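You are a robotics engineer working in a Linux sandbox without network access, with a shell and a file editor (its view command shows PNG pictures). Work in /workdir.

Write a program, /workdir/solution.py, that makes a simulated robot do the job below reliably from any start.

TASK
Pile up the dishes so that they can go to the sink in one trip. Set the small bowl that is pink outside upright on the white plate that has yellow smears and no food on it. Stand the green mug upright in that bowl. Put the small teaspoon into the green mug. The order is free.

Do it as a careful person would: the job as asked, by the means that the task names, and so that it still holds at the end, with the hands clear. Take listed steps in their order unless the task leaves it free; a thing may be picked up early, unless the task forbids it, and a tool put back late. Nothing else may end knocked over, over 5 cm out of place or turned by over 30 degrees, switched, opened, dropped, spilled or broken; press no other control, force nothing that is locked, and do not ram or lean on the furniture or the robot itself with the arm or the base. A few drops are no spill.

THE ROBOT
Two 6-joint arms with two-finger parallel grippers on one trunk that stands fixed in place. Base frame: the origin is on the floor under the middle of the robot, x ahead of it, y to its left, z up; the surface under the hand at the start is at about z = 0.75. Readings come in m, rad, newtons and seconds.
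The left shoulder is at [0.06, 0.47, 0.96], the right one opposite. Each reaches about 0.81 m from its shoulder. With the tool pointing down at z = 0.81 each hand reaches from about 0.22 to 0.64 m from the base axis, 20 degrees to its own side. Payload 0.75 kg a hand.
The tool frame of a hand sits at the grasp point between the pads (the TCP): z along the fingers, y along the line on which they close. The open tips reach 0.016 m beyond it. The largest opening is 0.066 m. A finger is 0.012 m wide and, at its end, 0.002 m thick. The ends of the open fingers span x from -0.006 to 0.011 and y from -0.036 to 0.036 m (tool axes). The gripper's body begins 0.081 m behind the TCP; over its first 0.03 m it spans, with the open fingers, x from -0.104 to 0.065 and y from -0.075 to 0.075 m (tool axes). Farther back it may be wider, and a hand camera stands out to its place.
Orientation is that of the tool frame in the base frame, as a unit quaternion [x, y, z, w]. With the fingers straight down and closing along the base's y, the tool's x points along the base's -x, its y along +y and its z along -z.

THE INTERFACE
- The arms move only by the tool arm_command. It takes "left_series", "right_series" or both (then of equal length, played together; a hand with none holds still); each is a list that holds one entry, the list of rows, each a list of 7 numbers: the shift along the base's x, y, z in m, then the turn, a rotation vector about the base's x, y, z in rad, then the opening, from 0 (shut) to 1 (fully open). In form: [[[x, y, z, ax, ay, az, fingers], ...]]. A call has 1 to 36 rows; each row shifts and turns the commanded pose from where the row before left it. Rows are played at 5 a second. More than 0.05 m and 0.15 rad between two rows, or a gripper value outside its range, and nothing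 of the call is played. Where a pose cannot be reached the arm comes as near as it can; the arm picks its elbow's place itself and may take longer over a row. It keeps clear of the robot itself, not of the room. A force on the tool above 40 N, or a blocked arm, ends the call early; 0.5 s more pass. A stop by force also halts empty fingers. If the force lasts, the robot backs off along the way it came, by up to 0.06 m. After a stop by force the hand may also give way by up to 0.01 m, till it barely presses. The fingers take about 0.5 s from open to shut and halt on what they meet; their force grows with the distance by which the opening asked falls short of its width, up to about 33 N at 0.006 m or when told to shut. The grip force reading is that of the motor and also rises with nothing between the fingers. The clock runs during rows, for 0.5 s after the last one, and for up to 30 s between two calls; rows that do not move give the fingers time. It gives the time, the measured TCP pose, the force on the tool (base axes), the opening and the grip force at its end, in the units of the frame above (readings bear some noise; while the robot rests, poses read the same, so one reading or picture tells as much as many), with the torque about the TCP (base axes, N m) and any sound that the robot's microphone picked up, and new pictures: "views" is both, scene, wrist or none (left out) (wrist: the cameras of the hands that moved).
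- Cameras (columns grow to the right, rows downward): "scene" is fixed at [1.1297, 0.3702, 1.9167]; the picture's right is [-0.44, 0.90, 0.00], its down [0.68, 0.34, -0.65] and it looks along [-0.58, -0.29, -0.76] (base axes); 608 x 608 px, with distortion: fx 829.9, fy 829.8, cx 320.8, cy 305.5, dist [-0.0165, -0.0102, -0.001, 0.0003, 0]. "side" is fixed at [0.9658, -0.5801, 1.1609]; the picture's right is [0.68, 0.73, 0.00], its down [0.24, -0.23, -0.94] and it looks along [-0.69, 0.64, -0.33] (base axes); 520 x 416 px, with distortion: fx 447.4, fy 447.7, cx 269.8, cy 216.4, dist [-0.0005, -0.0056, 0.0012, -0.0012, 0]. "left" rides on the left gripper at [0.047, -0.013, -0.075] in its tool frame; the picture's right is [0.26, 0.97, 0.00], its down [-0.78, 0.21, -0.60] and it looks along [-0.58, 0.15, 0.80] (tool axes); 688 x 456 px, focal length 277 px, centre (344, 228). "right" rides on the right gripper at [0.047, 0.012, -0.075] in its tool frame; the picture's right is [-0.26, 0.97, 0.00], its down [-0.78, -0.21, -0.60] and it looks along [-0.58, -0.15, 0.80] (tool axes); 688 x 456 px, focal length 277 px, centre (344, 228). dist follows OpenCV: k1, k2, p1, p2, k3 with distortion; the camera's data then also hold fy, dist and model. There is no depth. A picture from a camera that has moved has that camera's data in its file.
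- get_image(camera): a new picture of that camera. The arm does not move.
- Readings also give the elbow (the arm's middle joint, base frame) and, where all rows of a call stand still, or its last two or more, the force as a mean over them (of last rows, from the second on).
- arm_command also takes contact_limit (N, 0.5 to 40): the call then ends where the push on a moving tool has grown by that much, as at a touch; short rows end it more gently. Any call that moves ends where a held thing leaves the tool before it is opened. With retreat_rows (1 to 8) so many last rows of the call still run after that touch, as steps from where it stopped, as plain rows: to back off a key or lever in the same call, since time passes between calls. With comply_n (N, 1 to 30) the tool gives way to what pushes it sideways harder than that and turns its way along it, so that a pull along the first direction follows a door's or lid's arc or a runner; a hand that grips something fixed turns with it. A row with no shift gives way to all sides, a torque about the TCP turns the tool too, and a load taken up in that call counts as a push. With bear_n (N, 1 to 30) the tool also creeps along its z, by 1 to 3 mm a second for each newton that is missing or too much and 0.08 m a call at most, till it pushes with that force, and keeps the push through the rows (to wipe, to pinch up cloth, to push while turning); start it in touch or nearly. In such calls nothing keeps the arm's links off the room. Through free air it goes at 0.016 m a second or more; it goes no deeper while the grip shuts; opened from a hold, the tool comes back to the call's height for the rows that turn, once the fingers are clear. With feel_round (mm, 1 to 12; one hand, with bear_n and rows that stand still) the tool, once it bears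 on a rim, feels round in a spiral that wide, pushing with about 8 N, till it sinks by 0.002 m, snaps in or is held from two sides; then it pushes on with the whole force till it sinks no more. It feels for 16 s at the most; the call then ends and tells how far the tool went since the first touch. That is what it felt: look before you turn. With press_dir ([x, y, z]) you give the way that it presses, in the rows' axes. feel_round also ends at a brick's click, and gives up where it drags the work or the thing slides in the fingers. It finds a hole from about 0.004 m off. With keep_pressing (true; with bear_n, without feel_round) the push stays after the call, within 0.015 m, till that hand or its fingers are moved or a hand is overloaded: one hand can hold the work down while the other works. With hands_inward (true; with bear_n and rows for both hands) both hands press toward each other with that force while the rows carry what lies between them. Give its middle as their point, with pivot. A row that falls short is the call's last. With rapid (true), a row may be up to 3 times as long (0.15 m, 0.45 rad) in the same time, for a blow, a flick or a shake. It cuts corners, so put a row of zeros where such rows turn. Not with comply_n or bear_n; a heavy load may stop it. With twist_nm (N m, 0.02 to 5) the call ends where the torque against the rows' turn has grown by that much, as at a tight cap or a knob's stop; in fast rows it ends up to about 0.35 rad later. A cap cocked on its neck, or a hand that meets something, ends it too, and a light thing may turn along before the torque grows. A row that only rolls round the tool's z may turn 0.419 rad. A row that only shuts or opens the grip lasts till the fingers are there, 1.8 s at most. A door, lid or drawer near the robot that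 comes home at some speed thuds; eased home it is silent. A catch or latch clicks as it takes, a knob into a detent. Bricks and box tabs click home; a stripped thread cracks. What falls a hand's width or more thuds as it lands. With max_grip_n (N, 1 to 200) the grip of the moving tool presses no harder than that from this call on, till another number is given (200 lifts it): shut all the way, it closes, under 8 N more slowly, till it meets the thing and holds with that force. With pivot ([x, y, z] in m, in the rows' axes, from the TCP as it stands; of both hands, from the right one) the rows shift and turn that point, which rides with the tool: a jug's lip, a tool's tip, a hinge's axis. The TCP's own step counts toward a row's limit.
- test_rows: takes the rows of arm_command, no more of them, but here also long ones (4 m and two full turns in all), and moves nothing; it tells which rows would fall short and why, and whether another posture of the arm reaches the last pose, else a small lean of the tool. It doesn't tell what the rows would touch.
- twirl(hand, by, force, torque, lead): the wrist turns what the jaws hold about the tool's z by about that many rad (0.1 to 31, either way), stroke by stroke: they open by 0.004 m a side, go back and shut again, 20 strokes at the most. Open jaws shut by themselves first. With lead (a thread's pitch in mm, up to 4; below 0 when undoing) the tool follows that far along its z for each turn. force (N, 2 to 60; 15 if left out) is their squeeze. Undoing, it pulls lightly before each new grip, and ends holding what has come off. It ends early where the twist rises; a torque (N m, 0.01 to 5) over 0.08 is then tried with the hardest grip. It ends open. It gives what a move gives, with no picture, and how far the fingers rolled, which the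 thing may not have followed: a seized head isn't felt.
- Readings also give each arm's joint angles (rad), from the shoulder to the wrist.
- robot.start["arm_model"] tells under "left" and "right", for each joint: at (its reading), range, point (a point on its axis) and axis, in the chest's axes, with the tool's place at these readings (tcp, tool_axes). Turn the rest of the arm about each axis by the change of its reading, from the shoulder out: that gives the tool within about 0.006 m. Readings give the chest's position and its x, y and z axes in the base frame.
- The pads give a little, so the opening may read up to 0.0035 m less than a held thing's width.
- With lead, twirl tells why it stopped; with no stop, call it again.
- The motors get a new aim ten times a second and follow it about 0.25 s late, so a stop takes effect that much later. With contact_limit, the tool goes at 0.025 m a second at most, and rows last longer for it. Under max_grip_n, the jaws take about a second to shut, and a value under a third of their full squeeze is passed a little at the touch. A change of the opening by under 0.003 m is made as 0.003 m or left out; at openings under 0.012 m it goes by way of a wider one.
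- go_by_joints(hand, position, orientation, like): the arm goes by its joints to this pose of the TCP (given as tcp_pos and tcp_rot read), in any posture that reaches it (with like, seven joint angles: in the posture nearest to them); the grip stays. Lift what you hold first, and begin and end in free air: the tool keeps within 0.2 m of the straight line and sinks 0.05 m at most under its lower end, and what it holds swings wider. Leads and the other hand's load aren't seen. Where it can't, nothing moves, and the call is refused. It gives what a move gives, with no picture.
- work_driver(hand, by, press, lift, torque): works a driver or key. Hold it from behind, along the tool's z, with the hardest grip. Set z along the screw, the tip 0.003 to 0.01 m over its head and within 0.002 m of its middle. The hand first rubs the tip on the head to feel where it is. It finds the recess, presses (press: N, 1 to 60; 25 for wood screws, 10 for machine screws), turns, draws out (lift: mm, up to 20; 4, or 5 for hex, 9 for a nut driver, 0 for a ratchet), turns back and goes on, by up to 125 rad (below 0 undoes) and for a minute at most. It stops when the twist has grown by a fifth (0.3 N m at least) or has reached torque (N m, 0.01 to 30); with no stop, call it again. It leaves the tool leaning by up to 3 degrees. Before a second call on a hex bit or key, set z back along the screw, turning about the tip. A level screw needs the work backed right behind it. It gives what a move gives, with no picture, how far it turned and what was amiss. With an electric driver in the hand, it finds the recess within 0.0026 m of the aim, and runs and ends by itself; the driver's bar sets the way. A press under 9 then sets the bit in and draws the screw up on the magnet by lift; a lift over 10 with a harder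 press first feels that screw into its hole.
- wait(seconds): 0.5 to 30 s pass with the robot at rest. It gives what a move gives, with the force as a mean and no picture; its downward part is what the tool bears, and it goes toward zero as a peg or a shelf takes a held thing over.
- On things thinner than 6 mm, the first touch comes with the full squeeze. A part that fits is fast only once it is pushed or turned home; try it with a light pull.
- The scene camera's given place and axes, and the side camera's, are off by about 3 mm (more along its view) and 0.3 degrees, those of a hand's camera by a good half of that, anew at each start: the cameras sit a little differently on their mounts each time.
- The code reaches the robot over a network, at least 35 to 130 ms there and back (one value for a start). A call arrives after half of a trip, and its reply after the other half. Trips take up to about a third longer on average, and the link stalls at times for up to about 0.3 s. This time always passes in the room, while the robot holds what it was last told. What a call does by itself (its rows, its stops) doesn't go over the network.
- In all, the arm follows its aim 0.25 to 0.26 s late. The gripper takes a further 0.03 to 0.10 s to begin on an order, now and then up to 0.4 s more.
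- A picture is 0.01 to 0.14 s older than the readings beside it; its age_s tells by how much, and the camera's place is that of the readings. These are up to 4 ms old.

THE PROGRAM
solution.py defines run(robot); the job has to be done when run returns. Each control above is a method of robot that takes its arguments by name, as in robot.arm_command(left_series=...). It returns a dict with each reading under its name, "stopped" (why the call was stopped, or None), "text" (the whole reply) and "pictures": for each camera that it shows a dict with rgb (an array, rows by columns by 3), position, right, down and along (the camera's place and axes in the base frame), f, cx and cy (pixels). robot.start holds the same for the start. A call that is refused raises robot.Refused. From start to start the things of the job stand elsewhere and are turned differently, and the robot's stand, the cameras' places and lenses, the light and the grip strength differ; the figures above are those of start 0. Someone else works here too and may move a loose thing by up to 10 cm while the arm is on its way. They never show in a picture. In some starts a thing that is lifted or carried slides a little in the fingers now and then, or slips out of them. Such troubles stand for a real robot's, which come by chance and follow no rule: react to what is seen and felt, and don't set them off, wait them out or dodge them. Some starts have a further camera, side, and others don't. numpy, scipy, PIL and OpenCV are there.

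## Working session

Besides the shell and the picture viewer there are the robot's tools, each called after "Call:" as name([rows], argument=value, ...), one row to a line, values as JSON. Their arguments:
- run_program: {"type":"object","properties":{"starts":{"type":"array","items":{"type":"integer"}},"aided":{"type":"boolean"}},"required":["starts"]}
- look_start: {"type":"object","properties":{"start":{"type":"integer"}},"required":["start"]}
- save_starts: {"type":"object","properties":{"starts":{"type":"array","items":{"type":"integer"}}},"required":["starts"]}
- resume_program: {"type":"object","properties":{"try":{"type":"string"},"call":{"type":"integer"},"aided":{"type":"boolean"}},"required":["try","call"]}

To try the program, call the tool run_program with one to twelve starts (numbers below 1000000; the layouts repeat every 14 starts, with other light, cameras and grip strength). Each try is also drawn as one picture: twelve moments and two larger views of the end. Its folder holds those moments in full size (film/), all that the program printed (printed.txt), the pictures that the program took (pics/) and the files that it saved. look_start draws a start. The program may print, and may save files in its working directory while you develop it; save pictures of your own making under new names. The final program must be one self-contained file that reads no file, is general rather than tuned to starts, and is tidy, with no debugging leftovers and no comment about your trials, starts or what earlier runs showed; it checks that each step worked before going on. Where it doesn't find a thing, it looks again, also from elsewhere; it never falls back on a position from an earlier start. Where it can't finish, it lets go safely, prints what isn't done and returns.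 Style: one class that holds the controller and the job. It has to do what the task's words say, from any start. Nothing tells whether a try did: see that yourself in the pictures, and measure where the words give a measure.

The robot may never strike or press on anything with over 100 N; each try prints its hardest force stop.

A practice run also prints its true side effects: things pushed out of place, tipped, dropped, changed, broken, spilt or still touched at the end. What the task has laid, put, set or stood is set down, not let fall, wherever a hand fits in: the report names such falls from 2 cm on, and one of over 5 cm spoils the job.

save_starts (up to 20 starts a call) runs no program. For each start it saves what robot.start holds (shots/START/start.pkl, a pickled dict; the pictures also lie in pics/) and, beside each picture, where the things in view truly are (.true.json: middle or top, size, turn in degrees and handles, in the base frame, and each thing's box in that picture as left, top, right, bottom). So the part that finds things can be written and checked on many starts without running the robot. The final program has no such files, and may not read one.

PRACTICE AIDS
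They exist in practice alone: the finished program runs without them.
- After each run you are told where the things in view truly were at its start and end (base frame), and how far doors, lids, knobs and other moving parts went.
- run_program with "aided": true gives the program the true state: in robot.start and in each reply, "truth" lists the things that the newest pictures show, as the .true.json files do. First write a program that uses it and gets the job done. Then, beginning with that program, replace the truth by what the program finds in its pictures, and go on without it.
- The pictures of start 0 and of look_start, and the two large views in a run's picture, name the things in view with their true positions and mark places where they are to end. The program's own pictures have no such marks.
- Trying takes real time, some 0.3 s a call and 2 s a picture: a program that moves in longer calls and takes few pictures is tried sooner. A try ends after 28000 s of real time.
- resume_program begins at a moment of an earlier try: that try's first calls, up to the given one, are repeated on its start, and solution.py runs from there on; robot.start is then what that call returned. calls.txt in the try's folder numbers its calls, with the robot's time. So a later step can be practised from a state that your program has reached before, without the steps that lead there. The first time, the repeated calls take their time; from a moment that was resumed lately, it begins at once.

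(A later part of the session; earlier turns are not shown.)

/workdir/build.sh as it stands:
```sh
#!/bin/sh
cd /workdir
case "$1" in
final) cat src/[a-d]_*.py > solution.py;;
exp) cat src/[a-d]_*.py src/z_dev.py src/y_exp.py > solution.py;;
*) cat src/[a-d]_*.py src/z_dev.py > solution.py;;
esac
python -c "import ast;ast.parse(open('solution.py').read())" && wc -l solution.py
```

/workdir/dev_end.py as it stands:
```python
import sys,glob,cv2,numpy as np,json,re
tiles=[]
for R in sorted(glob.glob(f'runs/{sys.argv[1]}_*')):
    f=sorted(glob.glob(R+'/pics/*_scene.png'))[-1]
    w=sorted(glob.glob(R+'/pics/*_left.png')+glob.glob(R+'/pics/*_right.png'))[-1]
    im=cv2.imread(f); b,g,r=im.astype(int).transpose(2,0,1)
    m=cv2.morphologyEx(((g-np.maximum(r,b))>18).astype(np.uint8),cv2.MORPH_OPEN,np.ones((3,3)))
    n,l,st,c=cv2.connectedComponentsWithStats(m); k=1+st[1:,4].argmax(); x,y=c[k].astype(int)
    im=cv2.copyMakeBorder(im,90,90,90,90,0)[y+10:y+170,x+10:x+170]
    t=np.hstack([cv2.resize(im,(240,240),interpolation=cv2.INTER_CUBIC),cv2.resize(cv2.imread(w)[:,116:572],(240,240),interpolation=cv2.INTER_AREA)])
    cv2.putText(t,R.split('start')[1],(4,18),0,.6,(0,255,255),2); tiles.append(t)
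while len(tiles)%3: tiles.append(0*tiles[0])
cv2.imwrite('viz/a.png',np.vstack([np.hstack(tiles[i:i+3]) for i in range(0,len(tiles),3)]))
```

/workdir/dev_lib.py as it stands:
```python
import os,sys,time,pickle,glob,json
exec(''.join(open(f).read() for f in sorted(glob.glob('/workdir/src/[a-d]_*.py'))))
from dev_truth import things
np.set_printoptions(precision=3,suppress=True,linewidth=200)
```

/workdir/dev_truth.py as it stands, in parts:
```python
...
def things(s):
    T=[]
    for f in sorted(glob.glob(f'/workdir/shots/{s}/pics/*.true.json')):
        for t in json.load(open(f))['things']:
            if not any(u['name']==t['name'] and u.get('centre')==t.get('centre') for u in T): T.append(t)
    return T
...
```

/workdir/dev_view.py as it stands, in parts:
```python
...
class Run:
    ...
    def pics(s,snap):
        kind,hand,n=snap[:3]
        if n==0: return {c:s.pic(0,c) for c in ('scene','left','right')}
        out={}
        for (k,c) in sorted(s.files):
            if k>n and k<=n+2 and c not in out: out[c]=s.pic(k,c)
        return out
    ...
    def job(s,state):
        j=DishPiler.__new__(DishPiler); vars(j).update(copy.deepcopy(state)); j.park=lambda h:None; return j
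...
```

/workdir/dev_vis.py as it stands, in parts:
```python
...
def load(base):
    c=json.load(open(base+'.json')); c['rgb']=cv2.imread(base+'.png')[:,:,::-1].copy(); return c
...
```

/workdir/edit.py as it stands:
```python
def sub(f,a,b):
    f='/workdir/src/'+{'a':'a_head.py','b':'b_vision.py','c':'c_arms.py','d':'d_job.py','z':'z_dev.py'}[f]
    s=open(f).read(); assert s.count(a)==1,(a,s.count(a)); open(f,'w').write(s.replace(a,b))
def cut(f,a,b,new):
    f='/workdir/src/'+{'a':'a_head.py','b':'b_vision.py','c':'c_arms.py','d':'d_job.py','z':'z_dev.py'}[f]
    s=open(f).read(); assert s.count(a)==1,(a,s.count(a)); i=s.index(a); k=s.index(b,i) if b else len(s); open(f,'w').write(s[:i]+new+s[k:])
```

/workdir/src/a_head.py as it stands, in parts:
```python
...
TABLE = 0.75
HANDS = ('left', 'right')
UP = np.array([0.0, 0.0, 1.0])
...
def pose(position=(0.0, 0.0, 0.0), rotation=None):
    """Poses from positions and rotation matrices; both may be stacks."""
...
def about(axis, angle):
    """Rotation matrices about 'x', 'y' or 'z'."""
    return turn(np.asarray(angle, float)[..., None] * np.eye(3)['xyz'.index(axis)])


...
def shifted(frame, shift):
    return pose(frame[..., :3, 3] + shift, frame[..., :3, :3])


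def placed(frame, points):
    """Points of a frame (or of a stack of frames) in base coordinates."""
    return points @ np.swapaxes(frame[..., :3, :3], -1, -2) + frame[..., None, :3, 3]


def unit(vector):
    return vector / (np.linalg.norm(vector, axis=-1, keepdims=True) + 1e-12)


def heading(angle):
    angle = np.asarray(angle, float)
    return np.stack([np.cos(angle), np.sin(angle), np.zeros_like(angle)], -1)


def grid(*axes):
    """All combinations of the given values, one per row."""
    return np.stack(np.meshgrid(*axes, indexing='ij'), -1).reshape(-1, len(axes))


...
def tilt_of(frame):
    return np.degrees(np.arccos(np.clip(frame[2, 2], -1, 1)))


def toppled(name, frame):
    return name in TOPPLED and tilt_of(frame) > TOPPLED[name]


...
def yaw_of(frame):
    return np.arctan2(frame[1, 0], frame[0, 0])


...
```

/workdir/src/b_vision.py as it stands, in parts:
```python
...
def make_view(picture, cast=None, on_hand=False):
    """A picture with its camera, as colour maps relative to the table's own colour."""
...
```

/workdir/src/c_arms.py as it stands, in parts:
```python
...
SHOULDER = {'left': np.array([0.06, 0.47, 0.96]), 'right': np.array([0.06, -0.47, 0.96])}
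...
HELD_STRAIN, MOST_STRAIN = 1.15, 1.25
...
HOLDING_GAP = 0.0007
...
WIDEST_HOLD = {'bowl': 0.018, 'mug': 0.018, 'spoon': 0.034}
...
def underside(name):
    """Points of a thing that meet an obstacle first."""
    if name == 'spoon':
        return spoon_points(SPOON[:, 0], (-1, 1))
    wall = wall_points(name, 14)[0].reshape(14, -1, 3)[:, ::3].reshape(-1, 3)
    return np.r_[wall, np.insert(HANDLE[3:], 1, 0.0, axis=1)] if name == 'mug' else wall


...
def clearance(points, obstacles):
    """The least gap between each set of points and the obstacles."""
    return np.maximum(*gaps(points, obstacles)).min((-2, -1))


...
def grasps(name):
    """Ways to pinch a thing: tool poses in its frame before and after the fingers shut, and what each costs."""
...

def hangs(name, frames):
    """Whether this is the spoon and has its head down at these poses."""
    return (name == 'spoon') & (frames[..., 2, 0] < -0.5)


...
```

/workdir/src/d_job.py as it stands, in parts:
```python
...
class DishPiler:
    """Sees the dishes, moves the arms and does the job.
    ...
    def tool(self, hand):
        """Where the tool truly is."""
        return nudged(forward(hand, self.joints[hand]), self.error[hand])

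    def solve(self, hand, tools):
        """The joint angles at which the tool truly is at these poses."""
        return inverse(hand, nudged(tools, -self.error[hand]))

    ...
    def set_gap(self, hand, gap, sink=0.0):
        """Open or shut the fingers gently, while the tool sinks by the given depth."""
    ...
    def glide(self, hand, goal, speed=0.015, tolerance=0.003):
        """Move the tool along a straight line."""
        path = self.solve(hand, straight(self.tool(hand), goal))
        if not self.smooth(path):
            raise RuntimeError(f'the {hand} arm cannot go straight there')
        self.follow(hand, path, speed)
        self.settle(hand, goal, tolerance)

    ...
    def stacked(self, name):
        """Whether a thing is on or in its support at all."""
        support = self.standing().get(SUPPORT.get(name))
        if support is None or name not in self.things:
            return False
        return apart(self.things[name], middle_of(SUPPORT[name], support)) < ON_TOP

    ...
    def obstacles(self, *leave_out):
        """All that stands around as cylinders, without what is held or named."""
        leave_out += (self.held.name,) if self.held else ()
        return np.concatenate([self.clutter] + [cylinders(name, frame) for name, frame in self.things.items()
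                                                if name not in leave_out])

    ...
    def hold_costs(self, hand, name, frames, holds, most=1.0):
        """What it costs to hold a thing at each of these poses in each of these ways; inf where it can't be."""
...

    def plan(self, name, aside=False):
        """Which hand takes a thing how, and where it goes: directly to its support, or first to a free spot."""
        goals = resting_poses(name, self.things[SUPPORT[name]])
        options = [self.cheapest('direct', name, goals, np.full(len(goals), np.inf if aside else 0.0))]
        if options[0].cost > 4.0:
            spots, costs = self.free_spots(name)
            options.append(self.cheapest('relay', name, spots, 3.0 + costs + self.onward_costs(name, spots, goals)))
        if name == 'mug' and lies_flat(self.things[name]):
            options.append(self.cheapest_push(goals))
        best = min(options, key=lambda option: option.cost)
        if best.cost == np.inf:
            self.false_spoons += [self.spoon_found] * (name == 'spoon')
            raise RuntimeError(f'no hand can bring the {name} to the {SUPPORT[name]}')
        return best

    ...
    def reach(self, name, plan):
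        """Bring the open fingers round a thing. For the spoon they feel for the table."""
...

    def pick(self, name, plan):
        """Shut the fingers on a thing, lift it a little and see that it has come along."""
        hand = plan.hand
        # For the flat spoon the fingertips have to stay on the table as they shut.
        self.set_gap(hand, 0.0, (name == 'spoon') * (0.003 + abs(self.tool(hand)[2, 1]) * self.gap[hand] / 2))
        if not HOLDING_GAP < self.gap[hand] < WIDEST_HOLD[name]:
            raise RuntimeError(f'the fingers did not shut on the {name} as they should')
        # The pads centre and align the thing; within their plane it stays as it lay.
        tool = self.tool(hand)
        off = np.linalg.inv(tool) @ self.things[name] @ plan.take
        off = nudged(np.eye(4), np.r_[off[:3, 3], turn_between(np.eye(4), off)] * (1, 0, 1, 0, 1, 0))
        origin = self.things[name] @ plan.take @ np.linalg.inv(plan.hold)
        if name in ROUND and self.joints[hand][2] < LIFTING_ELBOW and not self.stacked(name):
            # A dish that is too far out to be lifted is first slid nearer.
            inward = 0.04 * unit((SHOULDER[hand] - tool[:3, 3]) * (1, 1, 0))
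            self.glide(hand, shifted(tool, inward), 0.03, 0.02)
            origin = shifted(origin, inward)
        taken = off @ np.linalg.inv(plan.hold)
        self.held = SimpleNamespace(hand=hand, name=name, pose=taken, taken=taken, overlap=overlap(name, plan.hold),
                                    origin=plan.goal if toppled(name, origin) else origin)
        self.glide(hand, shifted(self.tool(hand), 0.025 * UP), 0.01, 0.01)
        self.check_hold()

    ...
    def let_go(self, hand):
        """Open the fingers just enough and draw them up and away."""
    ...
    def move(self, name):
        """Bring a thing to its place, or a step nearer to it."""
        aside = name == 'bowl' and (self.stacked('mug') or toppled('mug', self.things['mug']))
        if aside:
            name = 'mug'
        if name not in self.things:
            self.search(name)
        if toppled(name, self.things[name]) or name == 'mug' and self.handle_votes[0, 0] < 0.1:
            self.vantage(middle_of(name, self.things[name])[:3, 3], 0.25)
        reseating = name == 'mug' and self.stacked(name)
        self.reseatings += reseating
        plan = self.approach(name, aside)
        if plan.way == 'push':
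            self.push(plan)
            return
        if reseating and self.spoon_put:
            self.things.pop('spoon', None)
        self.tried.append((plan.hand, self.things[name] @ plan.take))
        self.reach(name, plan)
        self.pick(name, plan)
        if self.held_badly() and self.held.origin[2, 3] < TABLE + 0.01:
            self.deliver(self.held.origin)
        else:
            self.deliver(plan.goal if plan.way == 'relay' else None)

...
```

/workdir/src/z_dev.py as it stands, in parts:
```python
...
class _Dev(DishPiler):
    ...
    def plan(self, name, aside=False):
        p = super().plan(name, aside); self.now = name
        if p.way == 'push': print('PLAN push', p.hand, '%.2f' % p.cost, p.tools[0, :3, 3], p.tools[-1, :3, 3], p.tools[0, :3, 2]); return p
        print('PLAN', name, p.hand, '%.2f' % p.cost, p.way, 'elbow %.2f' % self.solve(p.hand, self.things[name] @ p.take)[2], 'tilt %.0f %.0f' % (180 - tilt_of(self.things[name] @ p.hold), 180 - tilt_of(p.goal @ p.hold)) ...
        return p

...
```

View /workdir/viz/a.png

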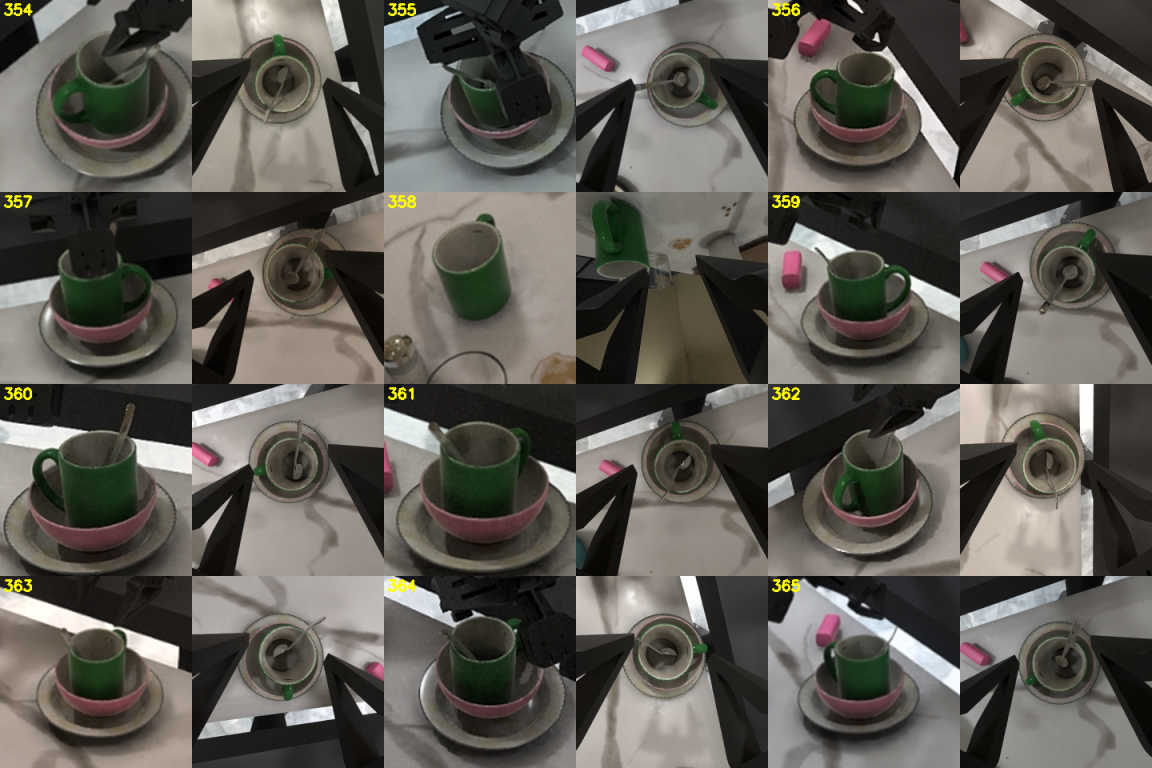

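View /workdir/viz/b.png

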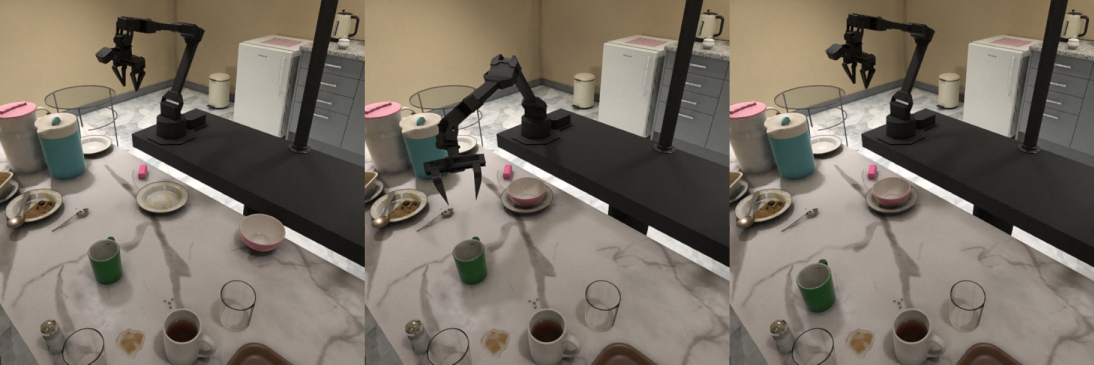

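```bash
cd /workdir && PYTHONPATH=/workdir python - <<'P'
from edit import sub
sub('c','''def hangs(name, frames):
''','''def handle_grasps():
    """Ways to pinch the mug's handle: tool poses in the mug's frame, and what each costs."""
    skew, pitch, flip = grid(np.radians(np.arange(-24, 25, 8)), np.radians(np.arange(20, 66, 3)), (0.0, np.pi)).T
    return pose((0.07, 0.0, 0.062), about('z', skew) @ about('y', np.pi + pitch) @ about('z', flip)), (skew / 0.3) ** 2


def hangs(name, frames):
''')
sub('d','''    def plan(self, name, aside=False):
''','''    def cheapest_drag(self):
        """The hand, grasp and goal with which the standing mug is best drawn nearer by its handle."""
        frame, (takes, risks) = self.things['mug'], handle_grasps()
        length, angle = grid((0.03, 0.05, 0.07), (-0.7, -0.35, 0.0, 0.35, 0.7)).T
        options = []
        for hand in HANDS:
            shifts = length[:, None] * (about('z', angle) @ unit((SHOULDER[hand] - frame[:3, 3]) * (1, 1, 0)))
            stages = [shifted(frame, share * shifts) for share in (0.0, 0.5, 1.0)]
            costs = np.max([self.hold_costs(hand, 'mug', stage, takes, HELD_STRAIN)[0] for stage in stages], 0)
            costs += risks + 100 * (length.max() - length * np.cos(angle))[:, None]
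            costs[clearance(placed(stages[-1], underside('mug')) - UP, self.obstacles('mug')) < 0.005] = np.inf
            goal, take = np.unravel_index(costs.argmin(), costs.shape)
            options.append(SimpleNamespace(way='drag', cost=costs[goal, take], hand=hand, shift=shifts[goal],
                                           take=takes[take], hold=takes[take]))
        return min(options, key=lambda option: option.cost)

    def plan(self, name, aside=False):
''')
sub('d','''        best = min(options, key=lambda option: option.cost)
        if best.cost == np.inf:
''','''        best = min(options, key=lambda option: option.cost)
        if best.cost == np.inf and name == 'mug' and not (self.stacked(name) or toppled(name, self.things[name])):
            best = self.cheapest_drag()
        if best.cost == np.inf:
''')
sub('d','''    def pick(self, name, plan):
''','''    def drag(self, plan):
        """Shut the fingers on the mug's handle and draw the mug along the table."""
        hand = plan.hand
        self.set_gap(hand, 0.0)
        if not HOLDING_GAP < self.gap[hand] < WIDEST_HOLD['mug']:
            raise RuntimeError("the fingers did not shut on the mug's handle")
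        self.glide(hand, shifted(self.tool(hand), plan.shift), 0.02, 0.02)
        self.let_go(hand)

    def pick(self, name, plan):
''')
sub('d','''        self.reach(name, plan)
        self.pick(name, plan)
''','''        self.reach(name, plan)
        if plan.way == 'drag':
            self.drag(plan)
            return
        self.pick(name, plan)
''')
sub('z','''        if p.way == 'push': print(''','''        if p.way == 'drag': print('PLAN drag', p.hand, '%.2f' % p.cost, p.shift, p.take[:3, 2], self.solve(p.hand, self.things[name] @ p.take)); return p
        if p.way == 'push': print(''')
P
cat > dev_dr1.py <<'P'
from dev_view import *
R=Run('079_start260'); s=[x for x in R.looks if x[0]=='survey'][1]
j=R.job(s[4]); j.backdrop=make_view(R.pics(s)['scene'])
base=j.things['mug']; print(base[:3,3],np.degrees(yaw_of(base)))
for dist in (0.76,0.78,0.80,0.82,0.835):
    row=[]
    for dy in (0,30,-30,60,-60):
        w=heading(np.radians(32)); p=SHOULDER['right']+dist*w; p[2]=TABLE
        j.things['mug']=pose(p,about('z',np.radians(32+180+dy))); t=time.time()
        try:
            q=j.plan('mug'); row.append('%s %.0f'%(q.way,q.cost)+(' %.0fmm t%.0f'%(1000*np.linalg.norm(q.shift),180-tilt_of(q.take)) if q.way=='drag' else ''))
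        except RuntimeError: row.append('-')
    print(dist,row,round(time.time()-t,1))
P
python dev_dr1.py
```

```text
[ 0.659 -0.091  0.75 ] -140.00000000886027
0.76 ['drag 1 70mm t41', 'drag 0 70mm t62', 'drag 1 70mm t56', '-', '-'] 0.4
0.78 ['drag 2 70mm t62', 'drag 2 70mm t65', 'drag 2 70mm t65', '-', '-'] 0.4
0.8 ['drag 3 70mm t65', 'drag 5 70mm t65', 'drag 5 70mm t65', '-', '-'] 0.4
0.82 ['-', '-', '-', '-', '-'] 0.4
0.835 ['-', '-', '-', '-', '-'] 0.4
```

```bash
cd /workdir && cat > dev_dr2.py <<'P'
from dev_view import *
R=Run('079_start260'); s=[x for x in R.looks if x[0]=='survey'][1]
j=R.job(s[4]); j.backdrop=make_view(R.pics(s)['scene'])
for dist in (0.72,0.73,0.74,0.75,0.76,0.77,0.78,0.79,0.80,0.81):
    row=[]
    for dy in (0,30,60,90,-90,180):
        w=heading(np.radians(32)); p=SHOULDER['right']+dist*w; p[2]=TABLE
        j.things['mug']=pose(p,about('z',np.radians(32+180+dy))); t=time.time()
        try:
            q=j.plan('mug'); row.append('%s %.0f t%.0f e%.2f'%(q.way,q.cost,180-tilt_of(q.take),j.solve(q.hand,j.things['mug']@q.take)[2]))
        except RuntimeError: row.append('-')
    print(dist,row)
P
python dev_dr2.py
```

```text
0.72 ['direct 10 t50 e0.84', 'direct 10 t50 e0.84', 'direct 10 t50 e0.84', 'direct 10 t50 e0.84', 'direct 11 t50 e0.82', 'direct 10 t50 e0.84']
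0.73 ['direct 12 t50 e0.73', 'direct 12 t50 e0.73', 'direct 12 t50 e0.73', 'direct 12 t50 e0.73', 'direct 14 t50 e0.70', 'direct 12 t50 e0.73']
0.74 ['relay 16 t54 e0.71', 'relay 16 t54 e0.71', 'relay 17 t54 e0.71', 'relay 16 t54 e0.71', 'relay 17 t54 e0.68', 'relay 16 t54 e0.71']
0.75 ['relay 21 t58 e0.68', 'relay 22 t58 e0.68', 'relay 22 t58 e0.68', 'relay 21 t58 e0.68', 'relay 22 t58 e0.65', 'relay 21 t58 e0.68']
0.76 ['drag 1 t41 e0.87', 'drag 0 t62 e0.99', '-', '-', '-', '-']
0.77 ['drag 2 t44 e0.83', 'drag 1 t62 e0.91', '-', '-', '-', '-']
0.78 ['drag 2 t62 e1.01', 'drag 2 t65 e0.95', '-', '-', '-', '-']
0.79 ['drag 2 t62 e0.93', 'drag 3 t65 e0.86', '-', '-', '-', '-']
0.8 ['drag 3 t65 e0.87', 'drag 5 t65 e0.75', '-', '-', '-', '-']
0.81 ['drag 5 t65 e0.76', '-', '-', '-', '-', '-']
```

```bash
cd /workdir && ./build.sh && python - <<'P'
from dev_view import *
import dev_view
R=Run('079_start260'); s=[x for x in R.looks if x[0]=='survey'][1]
j=R.job(s[4]); j.backdrop=make_view(R.pics(s)['scene'])
g=DishPiler.cheapest_drag.__globals__; old=g['handle_grasps']
g['handle_grasps']=lambda: (grasps('mug')[0],grasps('mug')[2])
for dist in (0.76,0.765,0.77,0.78):
    row=[]
    for dy in (60,90,-90,130,180):
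        w=heading(np.radians(32)); p=SHOULDER['right']+dist*w; p[2]=TABLE
        j.things['mug']=pose(p,about('z',np.radians(32+180+dy)))
        q=j.cheapest_drag(); row.append('%.0f t%.0f %.0fmm'%(q.cost,180-tilt_of(q.take),1000*np.linalg.norm(q.shift)))
    print(dist,row)
P
```

```text
2055 solution.py
0.76 ['42 t62 70mm', '42 t62 70mm', 'inf t0 30mm', 'inf t0 30mm', '42 t62 70mm']
0.765 ['inf t0 30mm', 'inf t0 30mm', 'inf t0 30mm', 'inf t0 30mm', 'inf t0 30mm']
0.77 ['inf t0 30mm', 'inf t0 30mm', 'inf t0 30mm', 'inf t0 30mm', 'inf t0 30mm']
0.78 ['inf t0 30mm', 'inf t0 30mm', 'inf t0 30mm', 'inf t0 30mm', 'inf t0 30mm']
```

Call:
resume_program(try="081_start358", call=55, aided=true)

```text
start 358: the program ran to its end; ended at 336 s after 141 calls; force stops 2, the hardest at 40 N; side effects: none; picture: runs/082_start358/film.png
truly, at the start (base frame, m): small bowl middle [0.278, 0.146, 0.781], turned 94.0 degrees; curry plate middle [0.34, -0.224, 0.764], turned -120.0 degrees; mug middle [0.648, -0.099, 0.797], turned -139.0 degrees; teaspoon middle [0.621, -0.366, 0.757], turned -176.0 degrees; toothpick holder middle [0.279, -0.411, 0.764], turned -46.0 degrees; tumbler middle [0.53, 0.245, 0.796], turned -90.0 degrees; holder cap middle [0.255, -0.434, 0.764], turned -49.0 degrees; mug middle [0.665, 0.225, 0.797], turned 110.0 degrees
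truly, at the end (base frame, m): small bowl middle [0.343, -0.215, 0.786], turned 72.0 degrees; curry plate middle [0.34, -0.224, 0.764], turned -120.0 degrees; mug middle [0.344, -0.223, 0.821], turned -88.0 degrees; teaspoon middle [0.331, -0.196, 0.843], turned -40.0 degrees; jug lid middle [0.482, -0.652, 0.97], turned 28.0 degrees; holder cap middle [0.255, -0.434, 0.764], turned -49.0 degrees; toothpick holder middle [0.279, -0.411, 0.764], turned -46.0 degrees; water jug middle [0.46, -0.664, 0.859], turned 28.0 degrees; yoghurt plate middle [0.296, -0.755, 0.764], turned -15.0 degrees
                                                                                                                                                                                                                                                                                                                                                                                                                                                                                                                                                                                                                                                                                                                                                                                                                                                                                                                                                                                                                                                                                                                                                                                                                                                                                                                                                                                                                                                                                                                                                                                                                                                                                                                                                                                                                                                                      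                                                                                                                                                                                                                                                                                                                                                                                                                                                                                                                                                                                                                                                    
TILTS {'b': 0, 'p': 0, 'm': 3, 's': 65}
END calls 141 clock 336.0 cpu 28
```

```bash
cd /workdir; sed -n 1,32p runs/082_start358/printed.txt | cut -c1-190; python - <<'P'
import pickle,numpy as np
np.set_printoptions(precision=3,suppress=True,linewidth=200)
log,snaps=pickle.load(open('runs/082_start358/log.pkl','rb'))
for n,name,kw,rep in log[:26]:
    if 'clock' not in rep: continue
    T=rep.get('truth'); T=T.get('things') if isinstance(T,dict) else T
    m=[t for t in T or [] if t['name']=='mug' and t['centre'][1]<0.15]
    print(n,np.array(rep['right_tcp_pos']),np.round(rep['right_contact_force']),rep['right_finger_gap'],*( (m[0]['centre'],m[0]['tilt'],m[0]['yaw']) if m else ()))
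P
```

```text
3 92s SURVEY m (0.743 -0.050 0.750 t0)[0 -1 0 T0] b (0.347 -0.215 0.755 t0)[2 3 -0 T0] p (0.344 -0.220 0.750 t0)[4 4 -0 T0] s (0.620 -0.361 0.750 t0)[-1 5 0 T0]
UNDONE ['mug', 'spoon']
PLAN drag right 1.37 [-0.06  -0.037  0.   ] [-0.897 -0.126 -0.423] [ 0.443  1.111  0.935  1.59   0.356 -1.766]
6 101s look r S:bmp W: e[1, 15, -9] r[-3.0, -1.9, 1.9] g0.0421 m (0.743 -0.050 0.750 t0)[0 -1 0 T0]
9 104s look r S:bmp W: e[1, 15, -8] r[-3.4, -1.9, 2.0] g0.0421 m (0.743 -0.049 0.750 t0)[0 -1 0 T0]
14 109s look r S:bmp W: e[-1, 14, -7] r[-3.3, -1.7, 2.1] g0.0421 m (0.743 -0.049 0.750 t0)[0 -1 0 T0]
20 125s SURVEY m (0.683 -0.086 0.750 t0)[1 -0 0 T0] b (0.347 -0.216 0.755 t0)[2 2 -0 T0] p (0.344 -0.220 0.750 t0)[4 4 -0 T0] s (0.620 -0.362 0.750 t0)[-1 4 0 T0]
UNDONE ['mug', 'spoon']
PLAN mug right 6.86 direct elbow 0.80 tilt 45 45 
23 133s look r S:bmp W: e[1, 9, -14] r[-3.4, -0.7, 1.5] g0.0417 m (0.683 -0.086 0.750 t0)[1 -0 1 T0]
26 136s look r S:bmp W: e[1, 8, -14] r[-3.2, -0.6, 1.9] g0.0417 m (0.683 -0.086 0.750 t0)[1 -0 1 T0]
30 140s look r S:bmp W: e[0, 8, -13] r[-3.1, -1.3, 1.7] g0.0417 m (0.683 -0.086 0.750 t0)[2 -1 0 T0]
32 STOPPED stopped in row 17 (right hand): the force on the tool passed its limit
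37 158s look r S:bmp W: e[-1, 8, -13] r[-2.9, -1.3, 1.6] g0.0074 m* (0.683 -0.087 0.775 t2)[2 -2 0 T3]
38 STOPPED stopped in row 8 (right hand): the force on the tool passed its limit 
44 178s look r S:bmp W: e[-3, 7, -14] r[-3.8, -0.8, 2.0] g0.0074 m* (0.343 -0.207 0.856 t1)[4 3 1 T1]
47 181s look r S:bmp W: e[-4, 7, -12] r[-3.6, -0.8, 2.1] g0.0074 m* (0.345 -0.208 0.796 t1)[3 3 2 T1]
53 land [10.7  6.8  4.2  2.7  2.   1.7]
57 197s SURVEY m (0.344 -0.200 0.774 t3)[1 2 -0 T3] b (0.344 -0.213 0.755 t0)[1 2 0 T0] p (0.344 -0.220 0.750 t0)[4 4 -0 T0] s (0.621 -0.361 0.750 t0)[-0 5 0 T0]
UNDONE ['spoon']
PLAN spoon right 5.73 relay elbow 1.20 tilt 27 27 along -33 skew -30
59 209s sight z0.851 s (0.618 -0.363 0.746 t2)[-3 3 -4 T0]
61 212s sight z0.789 s (0.618 -0.362 0.741 t3)[-3 4 -9 T0]
71 land [18.6 14.5  9.5  6.4  2.8 -2.3 -7.5 -9.5 -9.5 -9.4]
72 222s sight z0.766 s (0.619 -0.362 0.754 t3)[-2 4 4 T0]
77 228s look r S:bmp W: e[1, 9, 4] r[-3.4, -0.7, 1.5] g0.0016 s* (0.623 -0.346 0.779 t2)[-0 7 3 T91]
78 SLIDE spoon [ 4. -8.  3.] g0.0016 T92 z0.785
83 238s look r S:mp W: e[1, 9, 4] r[-3.4, -0.7, 1.5] g0.0016 s* (0.520 -0.299 0.775 t0)[2 9 3 T93]
86 240s look r S:mp W: e[1, 9, 4] r[-3.4, -0.7, 1.5] g0.0016 s* (0.520 -0.299 0.774 t0)[2 9 4 T93]
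91 land [9.7 4.9 4.9 4.4 4.5]
95 258s SURVEY m (0.344 -0.199 0.775 t3)[1 3 -0 T3] b (0.344 -0.213 0.755 t0)[1 2 0 T0] p (0.344 -0.220 0.750 t0)[4 4 -0 T0] s (0.516 -0.292 0.750 t0)[7 14 0 T13]
UNDONE ['spoon']
0 [ 0.25  -0.47   1.106] [10.  2.  6.] 0.0651 [0.728, -0.061, 0.797] 0 -138.0
4 [ 0.663 -0.123  0.879] [-15.  -8.   6.] 0.0421 [0.728, -0.061, 0.797] 0 -138.0
7 [ 0.688 -0.109  0.871] [-9. -5.  6.] 0.0421 [0.728, -0.061, 0.797] 0 -138.0
10 [ 0.688 -0.108  0.862] [3. 2. 4.] 0.0421 [0.728, -0.061, 0.797] 0 -138.0
11 [ 0.689 -0.113  0.819] [-15.  -6.   9.] 0.0421 [0.728, -0.061, 0.797] 0 -138.0
12 [ 0.687 -0.108  0.819] [-12.  -7.   8.] 0.0421 [0.728, -0.061, 0.797] 0 -138.0
15 [ 0.687 -0.108  0.818] [-11.  -5.   6.] 0.014 [0.726, -0.06, 0.798] 0 -142.0
16 [ 0.63  -0.148  0.818] [18.  9. -9.] 0.014 [0.668, -0.098, 0.798] 1 -142.0
17 [ 0.628 -0.148  0.815] [ 8.  4. -9.] 0.0371 [0.667, -0.098, 0.797] 0 -142.0
18 [ 0.629 -0.149  0.864] [ 15.   7. -10.] 0.0371 [0.667, -0.098, 0.797] 0 -142.0
19 [ 0.249 -0.467  1.103] [10.  2.  6.] 0.0371 [0.667, -0.098, 0.797] 0 -142.0
21 [ 0.632 -0.104  0.918] [-21. -11.  -1.] 0.0417 [0.667, -0.098, 0.797] 0 -142.0
24 [ 0.652 -0.075  0.898] [-25. -14.  -0.] 0.0417 [0.667, -0.098, 0.797] 0 -142.0
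```

```bash
cd /workdir && ./build.sh final && awk 'length>120' solution.py | head -3; cp solution.py bak/final_083.py && cp -r src bak/src_083 && diff bak/final_080.py solution.py | grep -c '^[<>]'; python -m pyflakes solution.py 2>/dev/null; grep -n -E "open\(|pickle|truth|import " solution.py
```

```text
1936 solution.py
36
7:from contextlib import suppress
8:from itertools import product
9:from types import SimpleNamespace
11:import cv2
12:import numpy as np
13:from scipy.linalg import block_diag
14:from scipy.ndimage import map_coordinates
15:from scipy.spatial.transform import Rotation
```

Call:
run_program(starts=[366,367,368,369,370,371,372,373,374,375,376,377])

```text
start 366: the program ran to its end; ended at 243 s after 154 calls; force stops 0; side effects: none; picture: runs/083_start366/film.png
truly, at the start (base frame, m): small bowl middle [0.35, 0.037, 0.781], turned 40.0 degrees; curry plate middle [0.296, -0.202, 0.764], turned 100.0 degrees; mug middle [0.467, 0.056, 0.797], turned 86.0 degrees; teaspoon middle [0.617, -0.111, 0.757], turned -156.0 degrees; tumbler middle [0.48, 0.295, 0.796], turned -90.0 degrees; toothpick holder middle [0.229, -0.361, 0.764], turned -46.0 degrees; holder cap middle [0.204, -0.384, 0.764], turned -49.0 degrees; mug middle [0.615, 0.275, 0.797], turned 110.0 degrees
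truly, at the end (base frame, m): small bowl middle [0.296, -0.196, 0.786], turned 55.0 degrees; curry plate middle [0.296, -0.202, 0.764], turned 100.0 degrees; mug middle [0.298, -0.186, 0.82], turned 76.0 degrees; teaspoon middle [0.307, -0.218, 0.842], turned 126.0 degrees; jug lid middle [0.432, -0.602, 0.97], turned 28.0 degrees; water jug middle [0.41, -0.614, 0.859], turned 28.0 degrees; holder cap middle [0.204, -0.384, 0.764], turned -49.0 degrees; toothpick holder middle [0.229, -0.361, 0.764], turned -46.0 degrees; jug lid middle [0.501, -0.77, 0.997], turned 2.0 degrees; yoghurt plate middle [0.246, -0.705, 0.764], turned -15.0 degrees; tumbler middle [0.48, 0.295, 0.796], turned -90.0 degrees

start 367: the program ran to its end; ended at 265 s after 163 calls; force stops 0; side effects: none; picture: runs/083_start367/film.png
truly, at the start (base frame, m): small bowl middle [0.277, 0.179, 0.781], turned -153.0 degrees; curry plate middle [0.366, -0.136, 0.764], turned 12.0 degrees; mug middle [0.504, 0.168, 0.797], turned 166.0 degrees; teaspoon middle [0.636, -0.207, 0.757], turned -174.0 degrees; toothpick holder middle [0.279, -0.311, 0.764], turned -46.0 degrees; holder cap middle [0.254, -0.334, 0.764], turned -49.0 degrees; tumbler middle [0.53, 0.345, 0.796], turned -90.0 degrees; bread crumb middle [0.61, 0.2, 0.752], turned -90.0 degrees
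truly, at the end (base frame, m): small bowl middle [0.362, -0.14, 0.786], turned -108.0 degrees; curry plate middle [0.366, -0.136, 0.764], turned 12.0 degrees; mug middle [0.371, -0.137, 0.821], turned 29.0 degrees; teaspoon middle [0.351, -0.162, 0.841], turned 80.0 degrees; jug lid middle [0.482, -0.552, 0.97], turned 28.0 degrees; water jug middle [0.46, -0.564, 0.859], turned 28.0 degrees; holder cap middle [0.254, -0.334, 0.764], turned -49.0 degrees; toothpick holder middle [0.279, -0.311, 0.764], turned -46.0 degrees; yoghurt plate middle [0.296, -0.655, 0.764], turned -15.0 degrees; jug lid middle [0.551, -0.72, 0.997], turned 2.0 degrees; tumbler middle [0.53, 0.345, 0.796], turned -90.0 degrees

start 368: the program ran to its end; ended at 244 s after 158 calls; force stops 0; side effects: none; picture: runs/083_start368/film.png
truly, at the start (base frame, m): small bowl middle [0.412, 0.218, 0.781], turned 51.0 degrees; curry plate middle [0.35, -0.026, 0.764], turned 2.0 degrees; mug middle [0.589, 0.112, 0.797], turned -91.0 degrees; teaspoon middle [0.541, -0.087, 0.757], turned -175.0 degrees; toothpick holder middle [0.279, -0.261, 0.764], turned -46.0 degrees; holder cap middle [0.255, -0.284, 0.764], turned -49.0 degrees; tumbler middle [0.53, 0.395, 0.796], turned -90.0 degrees; jug lid middle [0.482, -0.502, 0.97], turned 28.0 degrees
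truly, at the end (base frame, m): small bowl middle [0.35, -0.029, 0.786], turned -38.0 degrees; curry plate middle [0.35, -0.026, 0.764], turned 2.0 degrees; mug middle [0.35, -0.038, 0.822], turned -105.0 degrees; teaspoon middle [0.351, -0.006, 0.842], turned -83.0 degrees; jug lid middle [0.482, -0.502, 0.97], turned 28.0 degrees; water jug middle [0.46, -0.514, 0.859], turned 28.0 degrees; yoghurt plate middle [0.296, -0.605, 0.764], turned -15.0 degrees; jug lid middle [0.551, -0.67, 0.997], turned 2.0 degrees; holder cap middle [0.255, -0.284, 0.764], turned -49.0 degrees; toothpick holder middle [0.279, -0.261, 0.764], turned -46.0 degrees; water jug middle [0.529, -0.671, 0.869], turned 2.0 degrees; tumbler middle [0.53, 0.395, 0.796], turned -90.0 degrees

start 369: the program ran to its end; ended at 186 s after 124 calls; force stops 0; side effects: none; picture: runs/083_start369/film.png
truly, at the start (base frame, m): small bowl middle [0.389, 0.251, 0.781], turned 11.0 degrees; curry plate middle [0.382, -0.108, 0.764], turned -100.0 degrees; mug middle [0.454, 0.084, 0.797], turned -3.0 degrees; teaspoon middle [0.619, -0.108, 0.757], turned 7.0 degrees; toothpick holder middle [0.279, -0.311, 0.764], turned -46.0 degrees; holder cap middle [0.255, -0.334, 0.764], turned -49.0 degrees; tumbler middle [0.53, 0.345, 0.796], turned -90.0 degrees; mug middle [0.665, 0.325, 0.797], turned 110.0 degrees
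truly, at the end (base frame, m): small bowl middle [0.382, -0.109, 0.786], turned -44.0 degrees; curry plate middle [0.382, -0.108, 0.764], turned -100.0 degrees; mug middle [0.392, -0.105, 0.821], turned 15.0 degrees; teaspoon middle [0.365, -0.091, 0.843], turned -38.0 degrees; jug lid middle [0.482, -0.552, 0.97], turned 28.0 degrees; water jug middle [0.46, -0.564, 0.859], turned 28.0 degrees; holder cap middle [0.255, -0.334, 0.764], turned -49.0 degrees; toothpick holder middle [0.279, -0.311, 0.764], turned -46.0 degrees; yoghurt plate middle [0.296, -0.655, 0.764], turned -15.0 degrees; jug lid middle [0.551, -0.72, 0.997], turned 2.0 degrees; tumbler middle [0.53, 0.345, 0.796], turned -90.0 degrees; water jug middle [0.529, -0.721, 0.869], turned 2.0 degrees

start 370: the program ran to its end; ended at 236 s after 151 calls; force stops 0; side effects: none; picture: runs/083_start370/film.png
truly, at the start (base frame, m): small bowl middle [0.33, 0.241, 0.781], turned 34.0 degrees; curry plate middle [0.288, -0.006, 0.764], turned -61.0 degrees; mug middle [0.659, 0.148, 0.797], turned 59.0 degrees; teaspoon middle [0.577, -0.072, 0.757], turned -107.0 degrees; toothpick holder middle [0.279, -0.211, 0.764], turned -46.0 degrees; holder cap middle [0.255, -0.234, 0.764], turned -49.0 degrees; jug lid middle [0.482, -0.452, 0.97], turned 28.0 degrees; chicken scrap middle [0.63, -0.282, 0.765], turned -117.0 degrees
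truly, at the end (base frame, m): small bowl middle [0.287, -0.01, 0.786], turned 1.0 degrees; curry plate middle [0.288, -0.006, 0.764], turned -61.0 degrees; mug middle [0.296, -0.01, 0.821], turned 13.0 degrees; teaspoon middle [0.27, -0.028, 0.842], turned 49.0 degrees; jug lid middle [0.482, -0.452, 0.97], turned 28.0 degrees; water jug middle [0.46, -0.464, 0.859], turned 28.0 degrees; jug lid middle [0.551, -0.62, 0.997], turned 2.0 degrees; yoghurt plate middle [0.296, -0.555, 0.764], turned -15.0 degrees; water jug middle [0.529, -0.621, 0.869], turned 2.0 degrees; holder cap middle [0.255, -0.234, 0.764], turned -49.0 degrees; tumbler middle [0.53, 0.445, 0.796], turned -90.0 degrees; toothpick holder middle [0.279, -0.211, 0.764], turned -46.0 degrees

start 371: the program ran to its end; ended at 179 s after 119 calls; force stops 0; side effects: none; picture: runs/083_start371/film.png
truly, at the start (base frame, m): small bowl middle [0.257, 0.155, 0.781], turned 170.0 degrees; curry plate middle [0.286, -0.118, 0.764], turned -103.0 degrees; mug middle [0.519, 0.141, 0.797], turned 76.0 degrees; teaspoon middle [0.576, -0.16, 0.757], turned -46.0 degrees; tumbler middle [0.53, 0.345, 0.796], turned -90.0 degrees; toothpick holder middle [0.279, -0.311, 0.764], turned -46.0 degrees; holder cap middle [0.255, -0.334, 0.764], turned -49.0 degrees; mug middle [0.665, 0.325, 0.797], turned 110.0 degrees
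truly, at the end (base frame, m): small bowl middle [0.285, -0.115, 0.786], turned 171.0 degrees; curry plate middle [0.286, -0.118, 0.764], turned -103.0 degrees; mug middle [0.293, -0.109, 0.821], turned 42.0 degrees; teaspoon middle [0.276, -0.106, 0.839], turned -89.0 degrees; jug lid middle [0.482, -0.552, 0.97], turned 28.0 degrees; water jug middle [0.46, -0.564, 0.859], turned 28.0 degrees; holder cap middle [0.255, -0.334, 0.764], turned -49.0 degrees; toothpick holder middle [0.279, -0.311, 0.764], turned -46.0 degrees; yoghurt plate middle [0.296, -0.655, 0.764], turned -15.0 degrees; jug lid middle [0.551, -0.72, 0.997], turned 2.0 degrees; tumbler middle [0.53, 0.345, 0.796], turned -90.0 degrees

start 372: the program ran to its end; ended at 400 s after 243 calls; force stops 0; side effects: none; picture: runs/083_start372/film.png
truly, at the start (base frame, m): small bowl middle [0.278, 0.146, 0.781], turned 94.0 degrees; curry plate middle [0.34, -0.224, 0.764], turned -120.0 degrees; mug middle [0.648, -0.099, 0.797], turned -139.0 degrees; teaspoon middle [0.621, -0.366, 0.757], turned -177.0 degrees; tumbler middle [0.53, 0.245, 0.796], turned -90.0 degrees; toothpick holder middle [0.278, -0.411, 0.764], turned -46.0 degrees; holder cap middle [0.254, -0.434, 0.764], turned -49.0 degrees; bread crumb middle [0.61, 0.1, 0.752], turned -90.0 degrees; bread crumb middle [0.617, 0.111, 0.752], turned 10.0 degrees; mug middle [0.665, 0.225, 0.797], turned 110.0 degrees
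truly, at the end (base frame, m): small bowl middle [0.342, -0.215, 0.786], turned 76.0 degrees; curry plate middle [0.34, -0.224, 0.764], turned -120.0 degrees; mug middle [0.344, -0.224, 0.821], turned -88.0 degrees; teaspoon middle [0.324, -0.186, 0.849], turned -63.0 degrees; jug lid middle [0.482, -0.652, 0.97], turned 28.0 degrees; holder cap middle [0.254, -0.434, 0.764], turned -49.0 degrees; toothpick holder middle [0.278, -0.411, 0.764], turned -46.0 degrees; water jug middle [0.46, -0.664, 0.859], turned 28.0 degrees; yoghurt plate middle [0.296, -0.755, 0.764], turned -15.0 degrees
Trouble: the right arm was stopped: stopped in row 8 (right hand): the held thing left the tool; the commanded pose is now the measured one
Trouble: the right arm was stopped: stopped in row 12 (right hand): the held thing left the tool; the commanded pose is now the measured one
Trouble: the right arm was stopped: stopped in row 27 (right hand): the held thing left the tool; the commanded pose is now the measured one

start 373: the program ran to its end; ended at 293 s after 183 calls; force stops 0; side effects: none; picture: runs/083_start373/film.png
truly, at the start (base frame, m): small bowl middle [0.328, 0.2, 0.781], turned -44.0 degrees; curry plate middle [0.303, -0.177, 0.764], turned -85.0 degrees; mug middle [0.566, 0.007, 0.797], turned 92.0 degrees; teaspoon middle [0.56, -0.215, 0.757], turned 66.0 degrees; tumbler middle [0.53, 0.295, 0.796], turned -90.0 degrees; bread crumb middle [0.61, 0.15, 0.752], turned -90.0 degrees; bread crumb middle [0.617, 0.161, 0.752], turned 10.0 degrees; toothpick holder middle [0.279, -0.361, 0.764], turned -46.0 degrees; holder cap middle [0.255, -0.384, 0.764], turned -49.0 degrees; mug middle [0.665, 0.275, 0.797], turned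 110.0 degrees
truly, at the end (base frame, m): small bowl middle [0.285, -0.177, 0.786], turned 174.0 degrees; curry plate middle [0.303, -0.177, 0.764], turned -85.0 degrees; mug middle [0.282, -0.168, 0.821], turned 118.0 degrees; teaspoon middle [0.296, -0.203, 0.842], turned 59.0 degrees; jug lid middle [0.482, -0.602, 0.97], turned 28.0 degrees; holder cap middle [0.255, -0.384, 0.764], turned -49.0 degrees; toothpick holder middle [0.279, -0.361, 0.764], turned -46.0 degrees; water jug middle [0.46, -0.614, 0.859], turned 28.0 degrees; yoghurt plate middle [0.296, -0.705, 0.764], turned -15.0 degrees; jug lid middle [0.551, -0.77, 0.997], turned 2.0 degrees
Trouble: the right arm was stopped: stopped in row 7 (right hand): the held thing left the tool; the commanded pose is now the measured one

start 374: the program ran to its end; ended at 179 s after 127 calls; force stops 0; side effects: none; picture: runs/083_start374/film.png
truly, at the start (base frame, m): small bowl middle [0.278, -0.033, 0.781], turned 32.0 degrees; curry plate middle [0.342, -0.304, 0.764], turned 53.0 degrees; mug middle [0.524, -0.231, 0.797], turned -90.0 degrees; teaspoon middle [0.616, -0.245, 0.757], turned 98.0 degrees; tumbler middle [0.53, 0.145, 0.796], turned -90.0 degrees; toothpick holder middle [0.279, -0.511, 0.764], turned -46.0 degrees; holder cap middle [0.255, -0.534, 0.764], turned -49.0 degrees; bread crumb middle [0.61, 0.0, 0.752], turned -90.0 degrees; jug lid middle [0.482, -0.752, 0.97], turned 28.0 degrees; mug middle [0.665, 0.125, 0.797], turned 110.0 degrees; water jug middle [0.46, -0.764, 0.859], turned 28.0 degrees
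truly, at the end (base frame, m): small bowl middle [0.344, -0.298, 0.786], turned 2.0 degrees; curry plate middle [0.342, -0.304, 0.764], turned 53.0 degrees; mug middle [0.345, -0.306, 0.821], turned -92.0 degrees; teaspoon middle [0.333, -0.272, 0.844], turned -45.0 degrees; toothpick holder middle [0.279, -0.511, 0.764], turned -46.0 degrees; holder cap middle [0.255, -0.534, 0.764], turned -49.0 degrees; jug lid middle [0.482, -0.752, 0.97], turned 28.0 degrees; water jug middle [0.46, -0.764, 0.859], turned 28.0 degrees
Trouble: the bowl is not where it was

start 375: the program ran to its end; ended at 292 s after 195 calls; force stops 0; side effects: none; picture: runs/083_start375/film.png
truly, at the start (base frame, m): small bowl middle [0.422, 0.145, 0.781], turned 34.0 degrees; curry plate middle [0.301, -0.099, 0.764], turned 79.0 degrees; mug middle [0.643, 0.088, 0.797], turned -134.0 degrees; teaspoon middle [0.529, -0.125, 0.757], turned 50.0 degrees; toothpick holder middle [0.279, -0.261, 0.764], turned -46.0 degrees; holder cap middle [0.254, -0.284, 0.764], turned -49.0 degrees; tumbler middle [0.53, 0.395, 0.796], turned -90.0 degrees; jug lid middle [0.482, -0.502, 0.97], turned 28.0 degrees
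truly, at the end (base frame, m): small bowl middle [0.305, -0.102, 0.786], turned 31.0 degrees; curry plate middle [0.301, -0.099, 0.764], turned 79.0 degrees; mug middle [0.298, -0.107, 0.821], turned -145.0 degrees; teaspoon middle [0.311, -0.108, 0.84], turned 69.0 degrees; jug lid middle [0.482, -0.502, 0.97], turned 28.0 degrees; water jug middle [0.46, -0.514, 0.859], turned 28.0 degrees; yoghurt plate middle [0.296, -0.605, 0.764], turned -15.0 degrees; holder cap middle [0.254, -0.284, 0.764], turned -49.0 degrees; jug lid middle [0.551, -0.67, 0.997], turned 2.0 degrees; toothpick holder middle [0.279, -0.261, 0.764], turned -46.0 degrees; water jug middle [0.529, -0.671, 0.869], turned 2.0 degrees; tumbler middle [0.53, 0.395, 0.796], turned -90.0 degrees

start 376: the program ran to its end; ended at 193 s after 130 calls; force stops 0; side effects: none; picture: runs/083_start376/film.png
truly, at the start (base frame, m): small bowl middle [0.432, 0.154, 0.781], turned 103.0 degrees; curry plate middle [0.291, -0.086, 0.764], turned -72.0 degrees; mug middle [0.517, -0.064, 0.797], turned -84.0 degrees; teaspoon middle [0.653, -0.121, 0.757], turned -19.0 degrees; toothpick holder middle [0.279, -0.311, 0.764], turned -46.0 degrees; holder cap middle [0.254, -0.334, 0.764], turned -49.0 degrees; jug lid middle [0.482, -0.552, 0.97], turned 28.0 degrees; tumbler middle [0.53, 0.345, 0.796], turned -90.0 degrees; chicken scrap middle [0.63, -0.382, 0.765], turned -117.0 degrees; water jug middle [0.46, -0.564, 0.859], turned 28.0 degrees; chicken bone middle [0.645, -0.389, 0.766], turned -142.0 degrees; bread crumb middle [0.61, 0.2, 0.752], turned -90.0 degrees; chicken scrap middle [0.651, -0.409, 0.767], turned -70.0 degrees; flatbread piece middle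 [0.665, -0.392, 0.758]
truly, at the end (base frame, m): small bowl middle [0.295, -0.092, 0.786], turned 23.0 degrees; curry plate middle [0.291, -0.086, 0.764], turned -72.0 degrees; mug middle [0.3, -0.099, 0.821], turned -61.0 degrees; teaspoon middle [0.281, -0.075, 0.841], turned -29.0 degrees; jug lid middle [0.482, -0.552, 0.97], turned 28.0 degrees; water jug middle [0.46, -0.564, 0.859], turned 28.0 degrees; holder cap middle [0.254, -0.334, 0.764], turned -49.0 degrees; toothpick holder middle [0.279, -0.311, 0.764], turned -46.0 degrees; yoghurt plate middle [0.296, -0.655, 0.764], turned -15.0 degrees; jug lid middle [0.551, -0.72, 0.997], turned 2.0 degrees; tumbler middle [0.53, 0.345, 0.796], turned -90.0 degrees

start 377: the program ran to its end; ended at 242 s after 150 calls; force stops 0; side effects: none; picture: runs/083_start377/film.png
truly, at the start (base frame, m): small bowl middle [0.342, 0.226, 0.781], turned 90.0 degrees; curry plate middle [0.335, -0.065, 0.764], turned -178.0 degrees; mug middle [0.58, 0.105, 0.797], turned -122.0 degrees; teaspoon middle [0.625, -0.204, 0.757], turned -177.0 degrees; tumbler middle [0.53, 0.345, 0.796], turned -90.0 degrees; toothpick holder middle [0.279, -0.311, 0.764], turned -46.0 degrees; holder cap middle [0.254, -0.334, 0.764], turned -49.0 degrees; bread crumb middle [0.61, 0.2, 0.752], turned -90.0 degrees; mug middle [0.665, 0.325, 0.797], turned 110.0 degrees
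truly, at the end (base frame, m): small bowl middle [0.338, -0.071, 0.786], turned 164.0 degrees; curry plate middle [0.335, -0.065, 0.764], turned -178.0 degrees; mug middle [0.328, -0.072, 0.821], turned 178.0 degrees; teaspoon middle [0.368, -0.071, 0.843], turned -178.0 degrees; jug lid middle [0.482, -0.552, 0.97], turned 28.0 degrees; water jug middle [0.46, -0.564, 0.859], turned 28.0 degrees; holder cap middle [0.254, -0.334, 0.764], turned -49.0 degrees; toothpick holder middle [0.279, -0.311, 0.764], turned -46.0 degrees; yoghurt plate middle [0.296, -0.655, 0.764], turned -15.0 degrees; jug lid middle [0.551, -0.72, 0.997], turned 2.0 degrees; tumbler middle [0.53, 0.345, 0.796], turned -90.0 degrees; water jug middle [0.529, -0.721, 0.869], turned 2.0 degrees
```

```bash
cd /workdir && python dev_end.py 083 && python - <<'P'
import cv2,numpy as np,glob
a=cv2.imread('viz/a.png'); cv2.imwrite('viz/a.png',cv2.resize(a,None,fx=0.8,fy=0.8,interpolation=cv2.INTER_AREA))
ims=[cv2.imread(f'runs/083_start{s}/film.png')[:600] for s in (372,373)]
cv2.imwrite('viz/b.png',np.vstack(ims))
P
grep -n "product" solution.py
```

```text
8:from itertools import product
```

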